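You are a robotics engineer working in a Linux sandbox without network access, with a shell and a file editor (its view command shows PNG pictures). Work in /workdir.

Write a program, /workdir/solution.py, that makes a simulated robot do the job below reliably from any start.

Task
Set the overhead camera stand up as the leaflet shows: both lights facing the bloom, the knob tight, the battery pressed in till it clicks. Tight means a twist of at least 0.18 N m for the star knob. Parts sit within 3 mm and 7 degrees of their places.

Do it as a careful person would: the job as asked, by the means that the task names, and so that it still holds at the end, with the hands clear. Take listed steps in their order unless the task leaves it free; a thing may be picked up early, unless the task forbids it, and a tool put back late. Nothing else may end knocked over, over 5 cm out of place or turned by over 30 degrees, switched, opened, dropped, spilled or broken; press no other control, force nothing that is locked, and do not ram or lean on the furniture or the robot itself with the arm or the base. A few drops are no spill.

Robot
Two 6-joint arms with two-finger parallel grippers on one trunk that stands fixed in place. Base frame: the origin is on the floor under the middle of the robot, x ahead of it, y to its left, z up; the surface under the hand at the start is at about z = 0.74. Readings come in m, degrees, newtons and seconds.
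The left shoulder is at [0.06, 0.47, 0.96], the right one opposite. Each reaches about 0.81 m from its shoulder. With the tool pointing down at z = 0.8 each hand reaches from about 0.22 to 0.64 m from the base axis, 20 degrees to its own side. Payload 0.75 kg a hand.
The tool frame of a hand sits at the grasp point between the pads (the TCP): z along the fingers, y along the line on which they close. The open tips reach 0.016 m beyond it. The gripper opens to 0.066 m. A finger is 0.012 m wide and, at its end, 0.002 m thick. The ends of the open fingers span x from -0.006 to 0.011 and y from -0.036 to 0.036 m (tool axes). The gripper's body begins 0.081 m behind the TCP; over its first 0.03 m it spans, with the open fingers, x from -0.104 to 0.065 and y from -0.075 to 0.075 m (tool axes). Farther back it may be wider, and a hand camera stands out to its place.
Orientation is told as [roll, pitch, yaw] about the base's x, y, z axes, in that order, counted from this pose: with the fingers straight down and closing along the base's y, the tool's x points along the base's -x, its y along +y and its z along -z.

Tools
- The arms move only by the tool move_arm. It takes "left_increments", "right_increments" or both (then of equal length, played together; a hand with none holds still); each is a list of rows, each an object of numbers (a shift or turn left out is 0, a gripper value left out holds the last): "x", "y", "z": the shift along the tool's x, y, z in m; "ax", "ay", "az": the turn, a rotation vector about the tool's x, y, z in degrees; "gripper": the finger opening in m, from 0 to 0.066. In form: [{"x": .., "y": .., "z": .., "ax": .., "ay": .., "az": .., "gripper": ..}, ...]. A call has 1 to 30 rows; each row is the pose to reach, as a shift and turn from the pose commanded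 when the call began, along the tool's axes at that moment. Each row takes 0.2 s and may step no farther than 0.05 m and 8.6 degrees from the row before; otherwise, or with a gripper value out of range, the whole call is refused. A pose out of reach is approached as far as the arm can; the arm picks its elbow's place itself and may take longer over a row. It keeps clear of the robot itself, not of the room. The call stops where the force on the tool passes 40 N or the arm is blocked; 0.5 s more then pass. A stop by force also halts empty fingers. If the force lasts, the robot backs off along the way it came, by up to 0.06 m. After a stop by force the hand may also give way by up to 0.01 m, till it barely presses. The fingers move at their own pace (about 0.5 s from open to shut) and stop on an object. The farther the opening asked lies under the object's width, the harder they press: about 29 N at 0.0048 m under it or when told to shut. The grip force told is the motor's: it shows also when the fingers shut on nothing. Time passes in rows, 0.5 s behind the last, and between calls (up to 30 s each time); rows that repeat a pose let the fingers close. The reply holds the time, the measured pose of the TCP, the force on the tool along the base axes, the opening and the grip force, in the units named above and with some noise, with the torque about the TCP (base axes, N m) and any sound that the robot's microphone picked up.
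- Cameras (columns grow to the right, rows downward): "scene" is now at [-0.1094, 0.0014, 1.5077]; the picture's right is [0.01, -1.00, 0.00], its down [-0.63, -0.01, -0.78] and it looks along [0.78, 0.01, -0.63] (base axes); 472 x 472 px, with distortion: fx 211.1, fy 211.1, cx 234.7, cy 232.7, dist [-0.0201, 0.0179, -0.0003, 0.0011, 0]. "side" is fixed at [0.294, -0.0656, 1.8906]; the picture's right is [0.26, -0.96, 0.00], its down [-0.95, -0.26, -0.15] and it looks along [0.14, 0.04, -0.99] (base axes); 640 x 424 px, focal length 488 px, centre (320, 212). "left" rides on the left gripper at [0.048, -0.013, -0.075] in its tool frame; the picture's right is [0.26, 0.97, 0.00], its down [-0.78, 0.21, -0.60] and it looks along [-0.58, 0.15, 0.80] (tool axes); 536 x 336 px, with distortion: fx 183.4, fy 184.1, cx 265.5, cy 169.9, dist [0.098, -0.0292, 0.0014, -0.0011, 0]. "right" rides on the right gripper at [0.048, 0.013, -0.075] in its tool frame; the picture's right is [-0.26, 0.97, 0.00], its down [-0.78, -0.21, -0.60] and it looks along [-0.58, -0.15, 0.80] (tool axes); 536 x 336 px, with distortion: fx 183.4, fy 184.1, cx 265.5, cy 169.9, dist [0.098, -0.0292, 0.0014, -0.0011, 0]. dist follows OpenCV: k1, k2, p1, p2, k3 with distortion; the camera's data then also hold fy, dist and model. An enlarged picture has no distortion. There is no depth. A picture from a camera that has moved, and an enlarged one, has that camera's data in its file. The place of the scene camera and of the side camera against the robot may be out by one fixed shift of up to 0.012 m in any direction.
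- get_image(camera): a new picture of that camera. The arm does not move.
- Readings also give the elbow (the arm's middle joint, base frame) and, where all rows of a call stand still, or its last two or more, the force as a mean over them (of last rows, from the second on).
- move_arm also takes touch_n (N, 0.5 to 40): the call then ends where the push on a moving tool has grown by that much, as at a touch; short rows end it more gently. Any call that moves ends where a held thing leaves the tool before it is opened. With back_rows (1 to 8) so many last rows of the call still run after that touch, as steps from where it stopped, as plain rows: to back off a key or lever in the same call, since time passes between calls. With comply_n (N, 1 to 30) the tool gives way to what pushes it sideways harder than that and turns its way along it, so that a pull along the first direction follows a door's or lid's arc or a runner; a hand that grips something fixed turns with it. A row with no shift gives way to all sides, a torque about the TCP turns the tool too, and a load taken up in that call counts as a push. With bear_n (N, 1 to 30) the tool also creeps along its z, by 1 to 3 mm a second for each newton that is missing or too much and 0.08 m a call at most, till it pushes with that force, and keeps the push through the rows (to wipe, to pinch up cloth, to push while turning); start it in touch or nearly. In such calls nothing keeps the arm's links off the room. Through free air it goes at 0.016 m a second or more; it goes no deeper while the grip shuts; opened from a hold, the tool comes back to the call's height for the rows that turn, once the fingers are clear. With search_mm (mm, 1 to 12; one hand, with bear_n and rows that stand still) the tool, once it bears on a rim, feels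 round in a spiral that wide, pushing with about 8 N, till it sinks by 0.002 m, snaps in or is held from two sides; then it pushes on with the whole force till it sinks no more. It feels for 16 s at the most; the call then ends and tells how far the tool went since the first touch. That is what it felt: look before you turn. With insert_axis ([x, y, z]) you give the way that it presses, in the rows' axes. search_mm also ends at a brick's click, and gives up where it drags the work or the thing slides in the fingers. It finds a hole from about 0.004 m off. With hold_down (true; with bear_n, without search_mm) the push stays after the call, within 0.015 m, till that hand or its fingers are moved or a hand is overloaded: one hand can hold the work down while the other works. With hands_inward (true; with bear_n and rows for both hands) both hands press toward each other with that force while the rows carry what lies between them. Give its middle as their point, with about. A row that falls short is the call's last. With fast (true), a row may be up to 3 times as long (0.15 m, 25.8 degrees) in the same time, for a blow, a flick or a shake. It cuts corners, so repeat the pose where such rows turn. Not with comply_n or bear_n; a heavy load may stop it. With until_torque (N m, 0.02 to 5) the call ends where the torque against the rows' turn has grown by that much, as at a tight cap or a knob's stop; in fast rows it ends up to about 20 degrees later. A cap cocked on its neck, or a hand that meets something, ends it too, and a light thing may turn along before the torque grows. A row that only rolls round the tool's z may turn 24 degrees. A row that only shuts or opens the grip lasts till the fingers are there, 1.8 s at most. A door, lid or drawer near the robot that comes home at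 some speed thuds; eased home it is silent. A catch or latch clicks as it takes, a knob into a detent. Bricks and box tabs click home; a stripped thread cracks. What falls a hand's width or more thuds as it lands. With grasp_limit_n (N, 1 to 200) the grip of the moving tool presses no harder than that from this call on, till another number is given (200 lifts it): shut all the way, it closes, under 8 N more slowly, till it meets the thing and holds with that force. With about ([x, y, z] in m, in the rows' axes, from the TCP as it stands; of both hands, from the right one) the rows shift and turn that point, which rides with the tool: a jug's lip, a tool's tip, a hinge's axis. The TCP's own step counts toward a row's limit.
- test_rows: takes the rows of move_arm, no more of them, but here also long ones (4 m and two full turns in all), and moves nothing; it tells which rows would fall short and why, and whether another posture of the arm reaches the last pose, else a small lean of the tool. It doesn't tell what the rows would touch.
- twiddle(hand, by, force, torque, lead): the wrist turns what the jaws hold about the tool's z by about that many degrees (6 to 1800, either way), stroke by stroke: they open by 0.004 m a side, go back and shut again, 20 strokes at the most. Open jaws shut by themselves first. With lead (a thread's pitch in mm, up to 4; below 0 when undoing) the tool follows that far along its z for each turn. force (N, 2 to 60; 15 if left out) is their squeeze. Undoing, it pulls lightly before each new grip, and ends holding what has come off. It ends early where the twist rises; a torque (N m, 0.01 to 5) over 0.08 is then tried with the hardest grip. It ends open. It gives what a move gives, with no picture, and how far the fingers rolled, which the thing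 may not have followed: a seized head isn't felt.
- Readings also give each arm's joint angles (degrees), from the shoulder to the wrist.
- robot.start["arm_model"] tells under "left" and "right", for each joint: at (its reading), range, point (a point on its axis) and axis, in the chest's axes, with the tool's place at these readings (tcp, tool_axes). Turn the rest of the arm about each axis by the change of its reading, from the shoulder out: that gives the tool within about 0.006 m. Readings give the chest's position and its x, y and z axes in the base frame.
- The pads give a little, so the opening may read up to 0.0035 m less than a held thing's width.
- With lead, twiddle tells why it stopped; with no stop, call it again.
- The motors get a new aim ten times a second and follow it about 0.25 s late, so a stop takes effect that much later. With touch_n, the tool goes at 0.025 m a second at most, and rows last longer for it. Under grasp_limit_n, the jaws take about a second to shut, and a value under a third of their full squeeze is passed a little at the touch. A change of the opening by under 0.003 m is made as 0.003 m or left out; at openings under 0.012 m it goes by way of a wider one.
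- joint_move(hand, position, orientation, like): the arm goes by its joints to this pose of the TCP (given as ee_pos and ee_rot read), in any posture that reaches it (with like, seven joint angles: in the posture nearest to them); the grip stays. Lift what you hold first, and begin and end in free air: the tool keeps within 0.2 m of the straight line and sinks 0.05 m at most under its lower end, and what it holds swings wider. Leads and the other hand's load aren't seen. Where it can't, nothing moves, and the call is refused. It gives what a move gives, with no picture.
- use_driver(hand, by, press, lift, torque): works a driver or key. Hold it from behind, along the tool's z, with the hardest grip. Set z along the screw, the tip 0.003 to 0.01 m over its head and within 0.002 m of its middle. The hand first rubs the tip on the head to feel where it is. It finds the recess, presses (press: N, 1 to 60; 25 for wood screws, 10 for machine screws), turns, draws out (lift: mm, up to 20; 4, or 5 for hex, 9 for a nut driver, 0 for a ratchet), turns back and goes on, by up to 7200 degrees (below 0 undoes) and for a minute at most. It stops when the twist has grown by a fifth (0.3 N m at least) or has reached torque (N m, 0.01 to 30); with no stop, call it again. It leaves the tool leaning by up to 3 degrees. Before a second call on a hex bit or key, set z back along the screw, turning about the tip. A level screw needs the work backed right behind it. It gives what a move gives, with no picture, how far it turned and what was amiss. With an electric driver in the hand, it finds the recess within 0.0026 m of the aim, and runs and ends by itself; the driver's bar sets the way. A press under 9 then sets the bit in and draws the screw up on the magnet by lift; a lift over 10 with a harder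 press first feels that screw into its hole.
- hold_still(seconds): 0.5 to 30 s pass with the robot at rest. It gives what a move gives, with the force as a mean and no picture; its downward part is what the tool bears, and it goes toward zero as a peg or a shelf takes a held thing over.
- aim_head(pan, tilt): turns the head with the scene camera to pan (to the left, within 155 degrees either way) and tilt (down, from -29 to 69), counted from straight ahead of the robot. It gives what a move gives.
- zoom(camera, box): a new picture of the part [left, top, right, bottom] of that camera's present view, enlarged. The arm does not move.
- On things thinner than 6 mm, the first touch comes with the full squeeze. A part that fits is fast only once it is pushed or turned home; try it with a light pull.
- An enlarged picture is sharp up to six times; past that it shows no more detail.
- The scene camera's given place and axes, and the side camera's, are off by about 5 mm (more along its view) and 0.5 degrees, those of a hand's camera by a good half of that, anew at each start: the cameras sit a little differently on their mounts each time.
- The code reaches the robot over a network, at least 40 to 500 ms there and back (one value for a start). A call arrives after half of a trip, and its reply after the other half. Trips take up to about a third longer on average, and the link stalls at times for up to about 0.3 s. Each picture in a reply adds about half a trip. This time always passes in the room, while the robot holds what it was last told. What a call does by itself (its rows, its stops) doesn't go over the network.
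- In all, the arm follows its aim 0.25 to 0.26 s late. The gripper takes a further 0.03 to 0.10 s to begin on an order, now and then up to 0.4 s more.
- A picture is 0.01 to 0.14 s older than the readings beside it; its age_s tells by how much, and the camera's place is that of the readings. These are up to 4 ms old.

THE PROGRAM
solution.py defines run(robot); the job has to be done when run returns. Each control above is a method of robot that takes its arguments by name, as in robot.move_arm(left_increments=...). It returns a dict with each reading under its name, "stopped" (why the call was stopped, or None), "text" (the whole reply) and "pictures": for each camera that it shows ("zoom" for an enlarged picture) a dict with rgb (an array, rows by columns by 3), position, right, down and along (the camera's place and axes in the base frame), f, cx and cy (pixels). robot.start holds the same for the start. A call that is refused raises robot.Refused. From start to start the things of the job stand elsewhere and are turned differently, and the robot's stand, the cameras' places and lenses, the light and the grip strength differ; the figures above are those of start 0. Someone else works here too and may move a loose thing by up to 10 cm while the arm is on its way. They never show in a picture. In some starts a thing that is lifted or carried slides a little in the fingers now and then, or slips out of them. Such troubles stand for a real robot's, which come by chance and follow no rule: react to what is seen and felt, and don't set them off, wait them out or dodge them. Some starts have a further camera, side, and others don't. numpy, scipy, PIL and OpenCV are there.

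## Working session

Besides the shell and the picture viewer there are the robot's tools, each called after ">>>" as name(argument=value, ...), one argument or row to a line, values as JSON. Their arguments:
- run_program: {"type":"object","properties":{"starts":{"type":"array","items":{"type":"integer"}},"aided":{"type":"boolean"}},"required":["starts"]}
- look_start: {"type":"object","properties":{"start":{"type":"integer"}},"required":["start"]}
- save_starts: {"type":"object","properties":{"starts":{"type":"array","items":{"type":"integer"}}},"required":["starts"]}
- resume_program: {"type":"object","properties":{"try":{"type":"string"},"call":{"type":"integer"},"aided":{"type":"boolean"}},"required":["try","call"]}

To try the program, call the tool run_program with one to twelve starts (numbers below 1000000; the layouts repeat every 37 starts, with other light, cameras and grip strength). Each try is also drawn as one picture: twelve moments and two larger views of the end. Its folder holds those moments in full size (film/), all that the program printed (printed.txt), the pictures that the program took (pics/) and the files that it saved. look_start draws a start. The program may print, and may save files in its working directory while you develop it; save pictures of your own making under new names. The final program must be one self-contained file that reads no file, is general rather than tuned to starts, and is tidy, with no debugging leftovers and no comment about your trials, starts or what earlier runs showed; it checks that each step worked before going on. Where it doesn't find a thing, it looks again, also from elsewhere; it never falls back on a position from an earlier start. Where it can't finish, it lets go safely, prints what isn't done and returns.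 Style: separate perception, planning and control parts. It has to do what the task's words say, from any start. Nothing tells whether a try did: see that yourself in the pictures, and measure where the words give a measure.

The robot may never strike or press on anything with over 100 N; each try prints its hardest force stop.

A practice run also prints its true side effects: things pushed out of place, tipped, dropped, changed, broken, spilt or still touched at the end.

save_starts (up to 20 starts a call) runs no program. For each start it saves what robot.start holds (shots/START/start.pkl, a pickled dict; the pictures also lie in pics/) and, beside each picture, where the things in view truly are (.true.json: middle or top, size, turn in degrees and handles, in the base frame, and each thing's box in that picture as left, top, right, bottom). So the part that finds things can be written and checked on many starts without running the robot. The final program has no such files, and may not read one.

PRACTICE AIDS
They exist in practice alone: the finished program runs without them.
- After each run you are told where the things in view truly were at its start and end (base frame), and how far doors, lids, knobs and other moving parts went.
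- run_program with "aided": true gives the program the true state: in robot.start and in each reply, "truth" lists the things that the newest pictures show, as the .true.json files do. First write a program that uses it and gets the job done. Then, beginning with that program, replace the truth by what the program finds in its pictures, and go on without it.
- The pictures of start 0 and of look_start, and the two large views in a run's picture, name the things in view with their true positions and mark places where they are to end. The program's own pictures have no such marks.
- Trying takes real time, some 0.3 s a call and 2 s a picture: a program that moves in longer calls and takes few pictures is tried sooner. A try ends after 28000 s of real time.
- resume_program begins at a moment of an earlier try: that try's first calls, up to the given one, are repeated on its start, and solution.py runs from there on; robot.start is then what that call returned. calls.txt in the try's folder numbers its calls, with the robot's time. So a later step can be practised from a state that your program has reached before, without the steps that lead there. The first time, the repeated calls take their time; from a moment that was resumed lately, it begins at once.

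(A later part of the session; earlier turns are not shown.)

View /tmp/a.png

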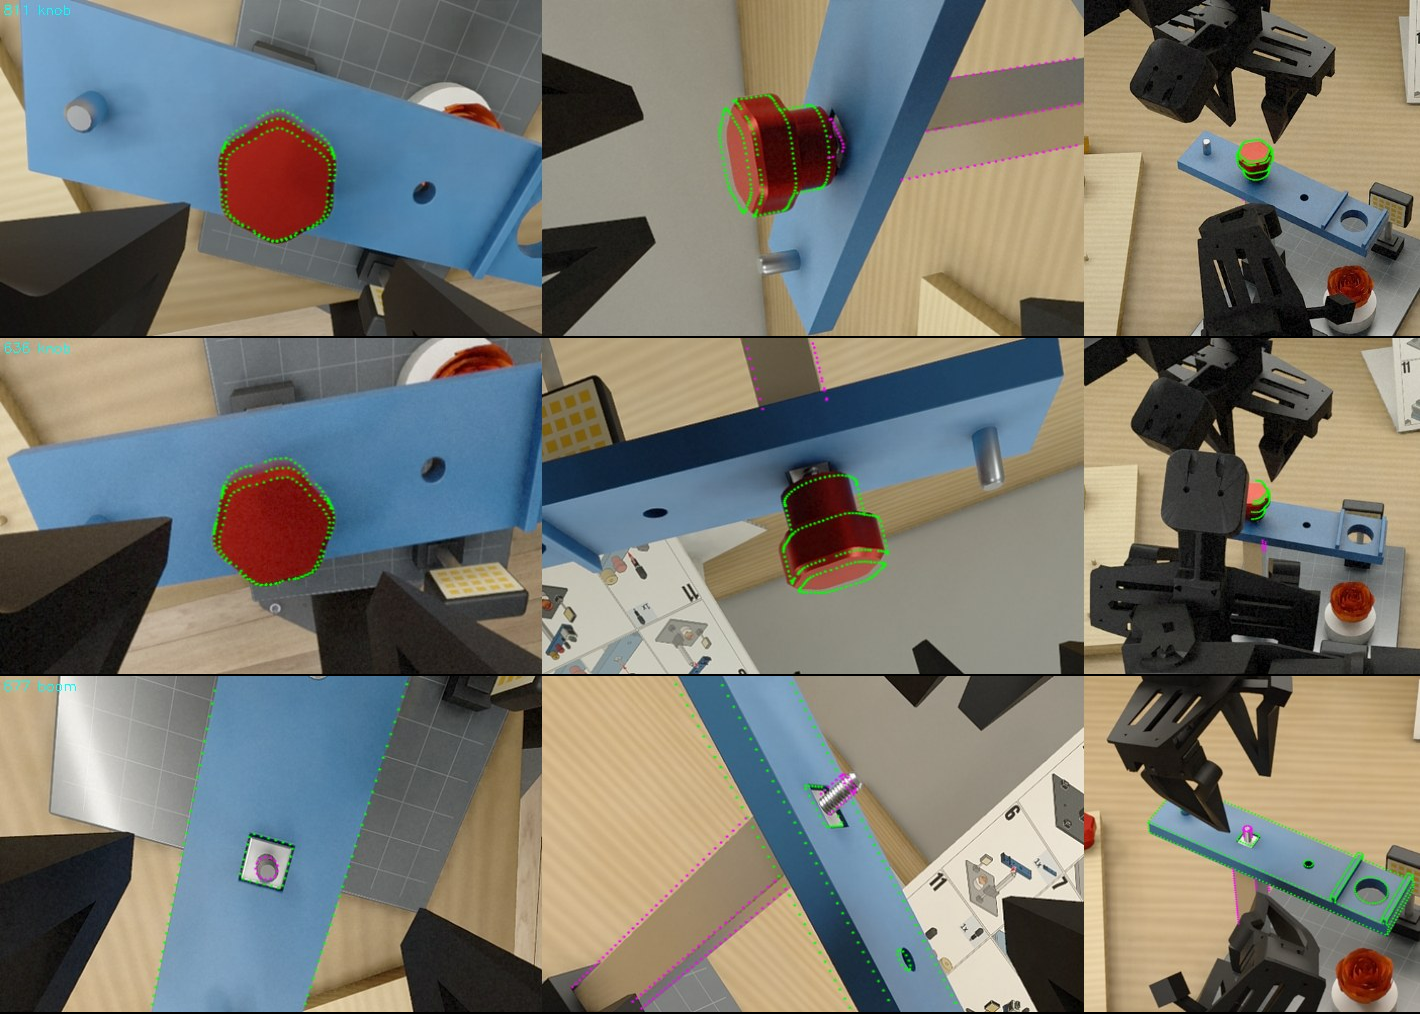

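```bash
cd /workdir; ls; ls dev src; wc -l src/*.py; cat dev/build.sh; cat dev/whole.py; cat dev/trial.py
```

```text
dev
pics
runs
shots
solution.py
src
start0
tab.py
dev:
__pycache__
build.sh
collect.py
colstat.py
core.py
data.py
ed.py
exp.py
fitdims.py
fr.py
fr2.py
hid.py
hid2.py
hid3.py
kin.py
lg.sh
mini.py
mont.py
off.py
param_models.py
pic.py
rec.py
rect.py
show.py
sum.sh
t_cal0.py
t_cal1.py
t_cal2.py
t_cal3.py
t_dbg.py
t_find.py
t_fing.py
t_knob.py
t_lag.py
t_look.py
t_plan.py
t_route.py
t_slab.py
trial.py
whole.py

src:
a_geometry.py
b_shapes.py
c_kit.py
d_vision.py
e_search.py
f_arm_model.py
g_planning.py
h_control.py
i_eyes.py
j_skills.py
k_job.py
   137 src/a_geometry.py
   237 src/b_shapes.py
   280 src/c_kit.py
   262 src/d_vision.py
   384 src/e_search.py
   197 src/f_arm_model.py
   391 src/g_planning.py
   193 src/h_control.py
   141 src/i_eyes.py
   310 src/j_skills.py
   191 src/k_job.py
  2723 total
#!/bin/bash
cd /workdir; cat src/[a-z]_*.py > solution.py; python3 -c "import solution" && wc -l solution.py
import sys; sys.path.insert(0,'/workdir/dev')
import trial
from trial import *
RESUME='/workdir/runs/029_*/s0.pkl'   # glob of pickles to choose from when resumed
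STOP=None
trial.DUMP|=set()
class Stop(BaseException): pass
def run(robot):
    robot=Rec(robot)
    try: go(robot)
    except Stop: pass
    except Exception: L('** Error',traceback.format_exc(limit=-4))
def far(robot,path):
    arms=pickle.load(open(path,'rb'))[1]
    return sum(norm(np.delete(robot.start[f'{h}_joint angles'],2)*DEG*d['chain'].signs-d['q']) for h,d in arms.items())
def done(r,c,s,step):
    i=s.bench.steps.index(step); dump(s.worker,f's{i}')
    if i==STOP: raise Stop
def go(robot):
    if robot.start['t']>1:
        path=min(glob.glob(RESUME),key=lambda p:far(robot,p))
        w=restore(robot,path); L('resumed',path); trial.Worker=lambda r:w; j=Job(robot); j.calibrated=True
        if any(s.part for s in w.bench.steps): j.get_ready=lambda:None
    else: j=Job(robot)
    Job.PATIENCE=4
    hook(Job,'get_ready',None,lambda r,c,s:dump(s.worker,'base'))
    hook(Job,'do',None,done)
    L('** left:',[s.name for s in j.run()])
"""dev wrapper: runs the src with logging hooks"""
import glob,sys,time,pickle,traceback,os,functools as _ft
sys.path.insert(0,'/workdir/dev')
for _f in sorted(glob.glob('/workdir/src/[a-z]_*.py')): exec(compile(open(_f).read(),_f,'exec'))
from mont import mont,label
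from kin import short
LONG=dict(base='base',plinth='plinth',bloom='bloom',light='light',col='column',boom='boom',knob='knob',cw='counterweight',cam='camera',bat='battery',mic='microphone',B1='parts board',B2='gear board')
np.set_printoptions(precision=1,suppress=True,linewidth=220)
K6=np.array([1e3]*3+[57.3]*3)
class G: n=0; t=0; log=None; truth={}; t0=time.time(); pic=0; job=None; last=None
def L(*a):
    if G.log is None: G.log=open('log.txt','w')
    print(f'{G.n:4d} {time.time()-G.t0:4.0f}s',*a,file=G.log,flush=True)
class Rec:
    def __init__(s,robot): s.r=robot; s.start=robot.start; s.Refused=robot.Refused; s.calls=open('moves.txt','w')
    def __getattr__(s,name):
        f=getattr(s.r,name)
        def call(**k):
            try: r=f(**k)
            except s.Refused as e: L('REFUSED',name,str(e)[:200]); raise
            G.n+=1
            for t in r.get('truth',[]):
                n=LONG.get(short.get(t['name']))
                if n: G.truth[n]=[u for u in G.truth.get(n,[]) if n=='light' and u[1]==G.n]+[(t,G.n)]
            if 'left_ee_pos' in r:
                G.last=r; h=k.get('hand') or ('left' if 'left_increments' in k else 'right')
                extra=[l for l in r['text'].split('\n') if l and not l.startswith(('stops so far','t:','left_','right_','chest','head',"left joints","right joints"))]
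                if extra: L('  !',' '.join(extra)[:230])
                print(G.n,r['t'],name,h,len(k.get(h+'_increments',[])),{a:b for a,b in k.items() if a not in('left_increments','right_increments','position','orientation','like','hand')},r[h+'_ee_pos'],r[h+'_force'],r[h+'_torque'],r[h+'_finger_gap'],r[h+'_grip_force'],file=s.calls,flush=True)
            return r
        return call
def tr(thing):
    c=G.truth.get(thing.name)
    if not c or thing.pose is None: return ''
    t,n=min(c,key=lambda u:norm(thing.middle-u[0]['centre']))
    return f'[err {(thing.middle-t["centre"])*1e3} tilt {np.arccos(np.clip(thing.pose[2,2],-1,1))/DEG:.0f}/{t["tilt"]}{" old" if G.n-n>6 else ""}]'
def draw(view,items,others=()):
    im=(255*(view.rgb/255.)**0.7).astype('u1')
    for k,(shape,pose) in enumerate(items):
        m=EdgeMatch(view,shape,pose,list(others)+items[:k]+items[k+1:],3)
        for u,v in m.pixels: cv2.circle(im,(int(round(u*16)),int(round(v*16))),11,((0,255,0),(255,0,255),(0,255,255))[k],-1,cv2.LINE_AA,4)
    return im
def save(tag,ims):
    os.makedirs('v',exist_ok=True); ims=[cv2.resize(i,(i.shape[1]*336//i.shape[0],336)) for i in ims]
    cv2.imwrite(f'v/{G.n:04d}_{tag}.jpg',label(np.hstack(ims),f'{G.n} {tag}')[...,::-1],[1,88])
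def hook(owner,name,before=None,after=None):
    f=owner[name] if isinstance(owner,dict) else getattr(owner,name)
    @_ft.wraps(f)
    def g(*a,**k):
        c=before(*a,**k) if before else None; t=time.time(); r=f(*a,**k); G.dt=time.time()-t
        if after: after(r,c,*a,**k)
        return r
    if isinstance(owner,dict): owner[name]=g
    else: setattr(owner,name,g)
def _fe(r,c,views,guesses,others=(),*a,**k): G.fits=(views,r,others)
hook(globals(),'fit_edges',None,_fe)
hook(Evidence,'merit',None,lambda r,c,s,fit:G.__dict__.get('ms',[]).append((r,G.fits)))
DUMP=set()
def _r0(s,views,guesses,widths,focus=None):
    G.ms=[]
    if list(guesses)[0].name in DUMP:
        os.makedirs('d',exist_ok=True); vs=[copy.copy(v) for v in views]
        for v in vs: v.__dict__.pop('palette',None); v.smooth=None
        pickle.dump((vs,guesses,widths,focus,s.bench,{n:G.truth.get(n) for n in [t.name for t in guesses]},sys._getframe(2).f_code.co_name),open(f'd/{G.n:04d}.pkl','wb'))
def _refit(r,c,s,views,guesses,*a,**k):
    m,G.fits=G.ms[0]; b=max(G.ms,key=lambda e:e[0]); n=len(G.ms)
    if b[0]>m+0.15: m,G.fits=b
    if list(guesses)[0].shape.ragged: m,G.fits=G.ms[-1]; n-=1
    G.ms=[]; r=f'{m:.2f}'+('' if r else ' FAIL')+(' REGAIN' if n>1 else '')
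    _,fits,others=G.fits; th=list(guesses)
    L('   refit',sys._getframe(2).f_code.co_name,r,*[f'| {t.name} s{f.support:.2f} n{f.count} d{offset(frame(g.pose[:3,:3],apply(g.pose,t.shape.middle)),frame(f.pose[:3,:3],apply(f.pose,t.shape.middle)))*K6}' for t,f,g in zip(th,fits,guesses.values())],tr(th[0]))
    save(th[0].name.replace(' ',''),[draw(v,[(f.shape,f.pose) for f in fits],others) for v in [v for v in views if v.size[0]!=v.size[1] or len(views)<4][:3]])
hook(Eyes,'refit',_r0,_refit)
def _fp(r,c,views,thing,bench,near=None,*a,**k):
    if near is None: G.searched=getattr(G,'searched',[])+[f'{thing.name[:4]}{r[1]:.1f}']; return
    if r[0] is None: L('   find',thing.name,'NONE'); save('none',[v.rgb for v in views]); return
    T=Thing(thing.name,r[0].pose); L('   find',thing.name,f'{r[1]:.2f} s{r[0].support:.2f} moved {(T.middle-near)*1e3} {G.dt:.1f}s',tr(T)); save('find_'+thing.name,[draw(v,[(T.shape,T.pose)]) for v in views[:3]])
hook(globals(),'find_part',None,_fp)
def _fps(r,c,view,bench,parts):
    L('survey',f'front {bench.front:.3f} wall {bench.wall:.2f}',f'base {bench["base"].pose[:2,3]*1e3} {heading(bench["base"].pose)/DEG:.0f}',[p.name for p in parts if p.pose is None],*getattr(G,'searched',[]),f'{G.dt:.0f}s'); G.searched=[]
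    im=(255*(view.rgb/255.)**0.7).astype('u1')
    for t in bench.things():
        for u,v in EdgeMatch(view,t.shape,t.pose,(),3).pixels: cv2.circle(im,(int(u),int(v)),1,(0,255,0),-1)
    os.makedirs('v',exist_ok=True); cv2.imwrite(f'v/{G.n:04d}_survey.jpg',im[...,::-1])
hook(globals(),'find_parts',None,_fps)
def _ss(r,c,s,cal,camera,slab):
    v,f,o=G.fits; f=f[0]; e=cal._error(cal.values,*cal.sightings[-1]) if len(cal.sightings)>c else None; cal._hand_out(); G.cal=cal
    G.cl=getattr(G,'cl',[])+[f'{camera[0]}{slab.name[0]}{f.support*10:.0f}'+('-' if e is None else f'/{(e**2).mean():.1f}')]
    if e is None or (e**2).mean()>6: save('cal',[draw(v[0],[(f.shape,f.pose)],o)])
hook(Eyes,'sight_slab',lambda s,cal,*a:len(cal.sightings),_ss)
def _cal(r,c,s):
    cal=G.cal; L('calibrated',r,' '.join(G.cl),'| final',' '.join(f'{(cal._error(cal.values,*x)**2).mean():.1f}' for x in cal.sightings)); G.cl=[]; cal._hand_out()
    for h in HANDS: L('   ',h,cal.values[cal.FIELDS[h]]/np.r_[[DEG]*6,[MM]*3,[DEG]*3,[MM]*3,[DEG]*2])
    L('    scene',cal.scene_error*K6,*[tr(t) for t in s.bench.slabs.values()])
hook(Worker,'calibrate',None,_cal)
def _plan(r,c,s):
    if r is None: L(' plan',s.part.name,'NONE',len(s.openings),f'{G.dt:.1f}s'); return
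    g=r.grip.tool; tl=lambda P:f'{np.arccos(min(1,-(P@g)[2,2]))/DEG:.0f}'
    L(' plan',s.part.name,'held' if s.holder else '',r.arm.hand,f'cost {r.cost:.1f} last {r.last} w{r.grip.width*1e3:.0f} tip {apply(g,FINGERTIP)*1e3} tilts {tl(r.start)}>{tl(r.end)} open {r.opening*1e3:.0f},{r.end_opening*1e3:.0f} to {r.end[:3,3]*1e3} st {len(s.stations)} chk {len(s.openings)} {G.dt:.1f}s')
hook(Transfer,'plan',None,_plan)
hook(Room,'route',None,lambda r,c,s,arm,goal:G.dt>1.5 and L('   route',r is not None and len(r),f'{G.dt:.1f}s'))
hook(Room,'lookout',None,lambda r,c,*a,**k:(G.dt>1.5 or r is None) and L('   lookout',r is not None,f'{G.dt:.1f}s'))
hook(Worker,'take_hold',None,lambda r,c,s,arm,th,g,o:L('  hold',th.name,f'gap {arm.gap*1e3:.1f}/{g.width*1e3:.0f}',offset(th.pose@g.tool,arm.pose)*K6))
hook(Worker,'drag_base',lambda s,arm,g,goal:L(' drag',arm.hand,f'w{g.width*1e3:.0f} tilt {np.arccos(-g.tool[2,2])/DEG:.0f}',offset(s.bench['base'].pose,goal)*K6),None)
def _mj(r,c,s,step,p,*a,**k):
    arm=next((a for a in s.arms.values() if a.load is p),None); T=p.kind.like(step.target,p.pose); f=np.array(p.kind.foot,float)
    L('  joint',p.name,(apply(p.pose,f)-apply(T,f))@step.target[:3,:3]*1e3,offset(T,p.pose)[3:]/DEG,f'entry {p.kind.entry*1e3:.0f} gap {arm.gap*1e3 if arm else 0:.1f}',tr(p))
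hook(Eyes,'measure_joint',None,_mj)
_print=print
def print(*a,**k):
    if 'file' in k: _print(*a,**k)
    else:
        L('**',*a)
        if sys.exc_info()[0] not in (None,Setback): L('** Error',traceback.format_exc(limit=-3))
hook(globals(),'plan_slide',None,lambda r,c,room,fixed,*a:L(' slide',len(r),r[-1][:2,3]*1e3,f'{heading(r[-1])/DEG:.0f} awk {awkwardness(r[[0,-1]],room)} {G.dt:.0f}s'))
hook(Job,'do',lambda s,step:L('== step',step.name),None)
def _fr(r,c,s,thing,views): L('   rock',thing.name,offset(c,thing.pose)*K6,f'{G.dt:.1f}s')
hook(Eyes,'follow_rocking',lambda s,thing,views:thing.pose,_fr)
def _fs(r,c,views,pose,covers):
    a=angle(r[:3,2],pose[:3,2])/DEG
    if a>1: L('   stalk turned',f'{a:.0f}')
hook(globals(),'find_stalk',None,_fs)
hook(Job,'blockers',None,lambda r,c,s,part,*a:(r[0] or not r[1]) and L('** blockers of',part.name,[b.name for b in r[0]]))
hook(Worker,'inspect',None,lambda r,c,s,step:L('** inspect',step.name,r))
def dump(w,name):
    r=w.eyes.robot; w.eyes.robot=None
    for a in w.arms.values(): a.robot=None
    pickle.dump((G.n,{h:{k:v for k,v in a.__dict__.items()} for h,a in w.arms.items()},w.bench,w.eyes.lenses,w.eyes.scene_error),open(name+'.pkl','wb')); w.eyes.robot=r
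    for a in w.arms.values(): a.robot=r
    L('== saved',name)
def restore(robot,path):
    G.n,arms,bench,lenses,err=pickle.load(open(path,'rb')); w=Worker.__new__(Worker); w.arms={}
    for h,d in arms.items(): a=w.arms[h]=Arm.__new__(Arm); a.clicks=0; a.__dict__.update(d); a.robot=robot
    w.bench=bench; w.room=Room(bench,w.arms); w.eyes=Eyes.__new__(Eyes); w.eyes.__dict__.update(robot=robot,arms=w.arms,bench=bench,lenses=lenses,scene_error=err)
    return w
```

```bash
cd /workdir; cat src/i_eyes.py src/k_job.py
```

```text
# ======================================================================================================================
# Perception: taking pictures, and keeping the bench up to date with them
# ======================================================================================================================

class Eyes:
    """The head's camera and the two on the hands."""

    ZOOM = 6

    def __init__(self, robot, arms, bench):
        self.robot, self.arms, self.bench = robot, arms, bench
        self.lenses = {hand: View.of(robot.start['pictures'][hand]) for hand in HANDS}
        self.scene_error = np.zeros(6)

    def aim_head(self, pan=0):
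        self.robot.aim_head(pan=pan, tilt=50)
        self.lenses['scene'] = View.of(self.robot.get_image(camera='scene')['pictures']['scene'])

    def _lens(self, camera):
        lens, arm = copy.copy(self.lenses[camera]), self.arms.get(camera)
        lens.pose = arm.chain.camera(arm.q) if arm else nudged(lens.pose, self.scene_error)
        return lens

    def _zoom(self, camera, centre, factor):
        half = self.lenses[camera].size / factor / 2
        centre = np.clip(centre, half, self.lenses[camera].size - half)
        view = View.of(self.robot.zoom(camera=camera, box=np.r_[centre - half, centre + half].tolist())['pictures']['zoom'])
        if camera in self.arms:
            self.arms[camera].locate(self.arms[camera].q, view.pose @ inv(self.arms[camera].chain.told_mount))
        view.pose = self._lens(camera).pose
        return self._with_arms(view, camera)

    def _with_arms(self, view, camera):
        bodies = []
        for hand, arm in self.arms.items():
            own = [(hand_with(arm.gap, fingers_only=True), arm.pose)]
            bodies += own if hand == camera else arm.chain.bodies(arm.q, arm.gap) + [arm.chain.upper_arm(arm.q)]
        view.blockers = [(shape, inv(view.pose) @ pose) for shape, pose in bodies]
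        return view

    def look(self, camera, point, span, doubt=1.0):
        """An enlarged view that shows about span metres around a point."""
        lens = self._lens(camera)
        factor = lens.size.min() * max(lens.local(point)[2], 0.02) ** 2 / norm(point - lens.eye) / lens.f / span
        view = self._zoom(camera, lens.project(point), np.clip(factor, 1.2, self.ZOOM))
        view.doubt = doubt
        return view

    def overview(self):
        """The whole table, put together from enlarged tiles."""
        lens = self._lens('scene')
        pixels = lens.project(np.array([[x, y, z] for x, z in ((0.18, TABLE), (0.78, TABLE), (0.66, 0.95)) for y in (-0.72, 0.66)]))
        tile = lens.size[0] / self.ZOOM
        spans = zip(np.maximum(pixels.min(0), 0) + tile / 2, np.minimum(pixels.max(0), lens.size) - tile / 2)
        centres = itertools.product(*(np.linspace(low, high, int((high - low) / (tile - 7)) + 2) for low, high in spans))
        return self._with_arms(mosaic([self._zoom('scene', np.array(centre), self.ZOOM) for centre in centres]), 'scene')

    def sight_slab(self, calibration, camera, slab):
        """Measures a slab's pose as one camera sees it, for the calibration."""
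        view = self.look(camera, slab.middle, 0.3 if camera in HANDS else 0.34, doubt=0)
        trials = [(trial, fit_edges([trial], [guess(slab, 15 * MM, 4 * DEG)], self.bench.bodies([slab]), widths)[0])
                  for trial in (view, caught(view, slab.shape, slab.pose)) for widths in ((7, 4, 2.5, 1.5), (3, 2, 1.5))]
        view, fit = max(trials, key=lambda trial: trial[1].support * trial[1].count)
        if fit.support > 0.5 and fit.count > 80:
            calibration.add(camera, self.arms[camera].q if camera in HANDS else self.lenses[camera].pose, slab.name, view, fit)
            self.scene_error = calibration.scene_error

    def refit(self, views, guesses, widths, focus=None):
        """Fits things, given with their guesses, to the views and notes their poses. If the first of them fits badly, it is
        sought nearby by its colours. Says whether they show."""
        (thing, first), *rest = guesses.items()
        covers, others = [(entry.shape, entry.pose) for _, entry in rest], self.bench.bodies(guesses)
        evidence = Evidence(views[:2], thing, thing.middle, self.bench, covers=covers)

        def fitted(pose):
            fits = fit_edges(views, [replace(first, pose=pose), *(entry for _, entry in rest)], others, widths, focus)
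            return evidence.merit(fits[0]), fits

        merit, fits = fitted(first.pose)
        if merit < 0.2 or fits[0].support < 0.6:
            poses = climb(lambda poses: (poses, evidence.scores(poses, 2)), np.tile(first.pose, (4, 1, 1)), thing.shape.middle,
                          (6 * MM,) * 3, (0.15,) * 3, 12, 16, 0.15)[0]
            better, other_fits = max(map(fitted, poses), key=lambda outcome: outcome[0])
            if better > merit + 0.15:
                merit, fits = better, other_fits
        if thing.shape.ragged:
            merit, fits = fitted(find_stalk(views, fits[0].pose, covers + others))
        if merit < 0.05 or min(fit.support for fit in fits) < 0.45:
            return False
        for thing, fit in reversed(list(zip(guesses, fits))):
            self.bench.shift(thing, fit.pose)
        for arm in self.arms.values():
            arm.carry(arm.load)
        return True

    def watch(self, arm, thing, shift=2 * MM, turn=2 * DEG):
        """Corrects a thing's pose by one hand's camera alone, and says whether it shows."""
        view = self.look(arm.hand, thing.middle, 2 * thing.shape.radius + 0.03, doubt=0)
        return self.refit([view], {thing: guess(thing, shift, turn)}, (12, 6, 3, 1.5))

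    def in_hand(self, arm, doubt=1.0):
        """A guess for the part in the fingers, which mostly slides along them and pivots between them."""
        shift, turn = ((2, 1, 2), (5, 5, 5)) if arm.load.shape.ragged else np.array([(2, 0.5, 2), (1.5, 5, 1.5)]) * doubt
        return guess(arm.load, np.array(shift) * MM, np.array(turn) * DEG, apply(arm.pose, FINGERTIP), arm.pose[:3, :3])

    def measure_load(self, arm):
        """Finds how the part sits in the fingers, and says whether it shows."""
        part = arm.load
        views = [self.look(camera, part.middle, 2 * part.shape.radius + 0.03, camera != arm.hand) for camera in (arm.hand, 'scene')]
        return self.refit(views, {part: self.in_hand(arm)}, (14, 7, 3, 1.5))

    def joint_views(self, step, part, cameras, own=None, span=0.1):
        """Views of where a part meets what it goes on. They are all brought into line with that of the own camera."""
        centre = (step.mouth + 2 * apply(part.pose, np.array(part.kind.foot)) + part.middle) / 4
        return [self.look(camera, centre, span, camera != own) for camera in cameras]

    def follow_rocking(self, thing, views):
        """Finds from a thing on the column, or from the column itself, which way that leans in its socket."""
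        base, column = self.bench['base'], self.bench['column']
        socket, axes = apply(base.pose, np.array([0, 65, 25]) * MM), base.pose[:3, :3]
        entry, fits = guess(thing, 0.6 * MM, 1.5 * DEG, socket), []
        for lean in np.array([0 * EX, EX, -EX, EY, -EY]) * 2 * DEG:
            start = frame(rot(axes @ lean), socket) @ moved(thing.pose, -socket)
            fits += fit_edges(views, [replace(entry, pose=start)], self.bench.bodies([thing]), (6, 3, 1.5))
            if fits[0].support > 0.88:
                break
        best = max(fits, key=lambda fit: fit.support - 0.03 * (fit is not fits[0]))
        self.bench.shift(column, best.pose @ inv(thing.pose) @ column.pose)

    def measure_joint(self, step, part, views, first=False):
        """Finds how a part, held or let go, stands to what it goes on; says whether both show."""
        parent, column = step.parent, self.bench['column']
        if parent in [column, *self.bench.riders(column)]:
            self.follow_rocking(parent, views)
        holder = next((arm for arm in self.arms.values() if arm.load is part), None)
        tilt = 0.25 if parent.name == 'base' else 1.5
        guesses = {part: self.in_hand(holder, 1 if first else 0.6) if holder else guess(part, 3 * MM, 3 * DEG),
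                   parent: guess(parent, (2 if first else 0.8) * MM, np.array([tilt, tilt, 1.5]) * DEG * (1 if first else 0.4), step.mouth)}
        return self.refit(views, guesses, (10, 5, 2.5, 1.5), step.mouth)


# ======================================================================================================================
# The job
# ======================================================================================================================

class Job:
    """Works through the leaflet. Whenever something goes wrong, it takes stock and tries again."""

    PATIENCE = 8

    def __init__(self, robot):
        self.worker = Worker(robot)
        self.arms, self.bench, self.room, self.eyes = self.worker.arms, self.worker.bench, self.worker.room, self.worker.eyes
        self.calibrated = False
        self.failed_grips = {part: [] for part in self.bench.parts}

    def run(self):
        """Does as much as can be done, clears the hands, and gives the steps that are left."""
        if self.persist(self.get_ready) and self.assemble() and self.persist(self.review):
            self.assemble()
        self.persist(self.finish)
        return [step for step in self.bench.steps if not step.done]

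    def assemble(self):
        return all(step.done or self.persist(self.do, step) for step in self.bench.steps)

    def persist(self, task, *arguments):
        for attempt in range(self.PATIENCE):
            try:
                if attempt:
                    self.take_stock()
                task(*arguments)
                return True
            except (Setback, ValueError, LookupError, TypeError) as setback:
                print(f'Setback: {setback}.')
        return False

    def finish(self):
        self.empty_hands()
        self.worker.park()

    # ---- knowing where things are

    def survey(self):
        """Finds the slabs and all loose parts with the head's camera, the arms being out of the way."""
        self.worker.park()
        for pan in (0, 20, -20):
            self.eyes.aim_head(pan)
            view = self.eyes.overview()
            if find_slabs(view, self.bench):
                find_table(view, self.bench)
                find_parts(view, self.bench, [part for part in self.bench.parts if not part.parent])
                return
        raise Setback('the base or a board does not show')

    def empty_hands(self):
        for arm in self.arms.values():
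            if arm.load and arm.gap < 3 * MM:
                arm.load.pose = None
                arm.carry(None)
            self.worker.withdraw(arm)
        for arm in self.arms.values():
            if arm.load:
                find_slabs(self.eyes.overview(), self.bench)
                self.set_aside(arm.load)

    def take_stock(self):
        self.empty_hands()
        self.survey()

    def get_ready(self):
        if not self.calibrated:
            self.survey()
            self.calibrated = self.worker.calibrate()
            if not self.calibrated:
                raise Setback('the cameras disagree')
            self.survey()
        self.position_base(0.8)

    def position_base(self, slack):
        """Slides the base to where the arms can work on it, taking loose parts out of its way first."""
        base = self.bench['base']
        for attempt in range(12):
            if awkwardness(base.pose[None], self.room)[0] < slack:
                return
            movable = [part for part in self.bench.loose() if self.bench.ground(part.middle, -0.02) < TABLE + BOARD_HEIGHT / 1.5]
            fixed = self.bench.things([base, *self.bench.riders(base), *movable])
            path = plan_slide(self.room, fixed, slack + 0.3 * attempt)
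            if len(path) == 1:
                return
            swept = apply_all(path, base.shape.cloud[::4]).reshape(-1, 3)
            for part in movable:
                if plate_distance(path, footprints([part])).min() < 0.015:
                    self.set_aside(part, swept)
            self.worker.drag_base(*plan_drag(self.room, path, fixed + movable))
            self.survey()

    def review(self):
        """Looks the finished stand over. A part that has left its place is to be fitted again."""
        self.worker.park()
        for step in self.bench.steps:
            if not (step.kind.screwed or step.kind.clicks):
                views = self.eyes.joint_views(step, step.part, ['scene'], span=0.15)
                step.done = self.worker.seated(step, views) or self.worker.inspect(step)

    # ---- moving parts about

    def blockers(self, part, goal, keep_off):
        """The loose parts that have to go before a part can be moved, and the first carry if there are none."""
        blockers = self.bench.burdens(part)
        for height in (0, part.kind.entry + LIFT) if goal is not None else ():
            blockers += self.bench.neighbours(part, moved(goal, height * EZ), 10 * MM)
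        if blockers:
            return blockers, None
        move = Transfer(self.room, part, goal, keep_off, shun=self.failed_grips[part]).plan()
        if move:
            return [], move
        move = Transfer(self.room, part, goal, keep_off, ignore=self.bench.loose()).plan()
        if not move:
            return [], None
        hands = [(hand_with(opening), backed(pose @ move.grip.tool, distance)) for distance in (0, 0.02, APPROACH)
                 for pose, opening in ((move.start, move.opening), (move.end, move.end_opening))]
        return [other for other in self.bench.loose([part]) if clearance(hands, [(other.shape, other.pose)]) < 3 * MM], None

    def take(self, part, goal, keep_off, waiting):
        """Picks a part up, after setting aside what is in its way."""
        for _ in range(4):
            self.worker.examine(part)
            blockers, move = self.blockers(part, goal, keep_off)
            if move:
                try:
                    return self.worker.pick(part, move)
                except Setback:
                    self.failed_grips[part].append((move.arm.hand, move.start @ move.grip.tool))
                    raise
            blockers = [other for other in blockers if other not in waiting]
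            if not blockers:
                break
            berth = apply(part.pose, part.shape.middle + directions(200) * (part.shape.radius + 0.03))
            self.set_aside(blockers[0], np.vstack([keep_off, berth]), (*waiting, part))
        raise Setback(f'there is no way to grip the {part.name}')

    def carry(self, part, goal=None, keep_off=NOWHERE, waiting=()):
        """Picks a part up and gives the carry that is to follow."""
        if all(arm.load is not part for arm in self.arms.values()):
            self.take(part, goal, keep_off, waiting)
        move = Transfer(self.room, part, goal, keep_off).plan() or Transfer(self.room, part).plan()
        if move is None:
            raise Setback(f'there is no room to put the {part.name} down')
        return move

    def set_aside(self, part, keep_off=NOWHERE, waiting=()):
        self.worker.put_down(self.carry(part, None, keep_off, waiting))

    # ---- the leaflet's steps

    def choose(self, step):
        """The part to use for a step."""
        spare = [part for part in self.bench.parts if part.name == step.name and not part.parent]
        if all(part.pose is None for part in spare):
            self.worker.hunt(spare[0])
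        return max((part for part in spare if part.pose is not None), key=lambda part: part.pose[2, 2])

    def do(self, step):
        if step.part and not self.worker.inspect(step):
            if self.bench.riders(step.part):
                raise Setback(f'the {step.name} is not in its place')
            step.assign(None)
        if not step.part:
            self.position_base(12)
            part = self.choose(step)
            for _ in range(5):
                move = self.carry(part, step.target)
                if move.last and part.kind.same(move.end, step.target, 1 * MM, 1 * DEG):
                    break
                self.worker.put_down(move)
            else:
                raise Setback(f'the {part.name} cannot be turned the right way')
            self.worker.fit(step, move)
        if step.kind.screwed:
            self.worker.screw(step)
            boom = next(other for other in self.bench.steps if other.name == 'boom')
            self.bench.shift(boom.part, boom.target)
            step.part.pose = step.target
        step.done = True


def run(robot):
    left = Job(robot).run()
    print('Not done: ' + ', '.join(step.name for step in left) + '.' if left else 'The stand is set up.')
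```

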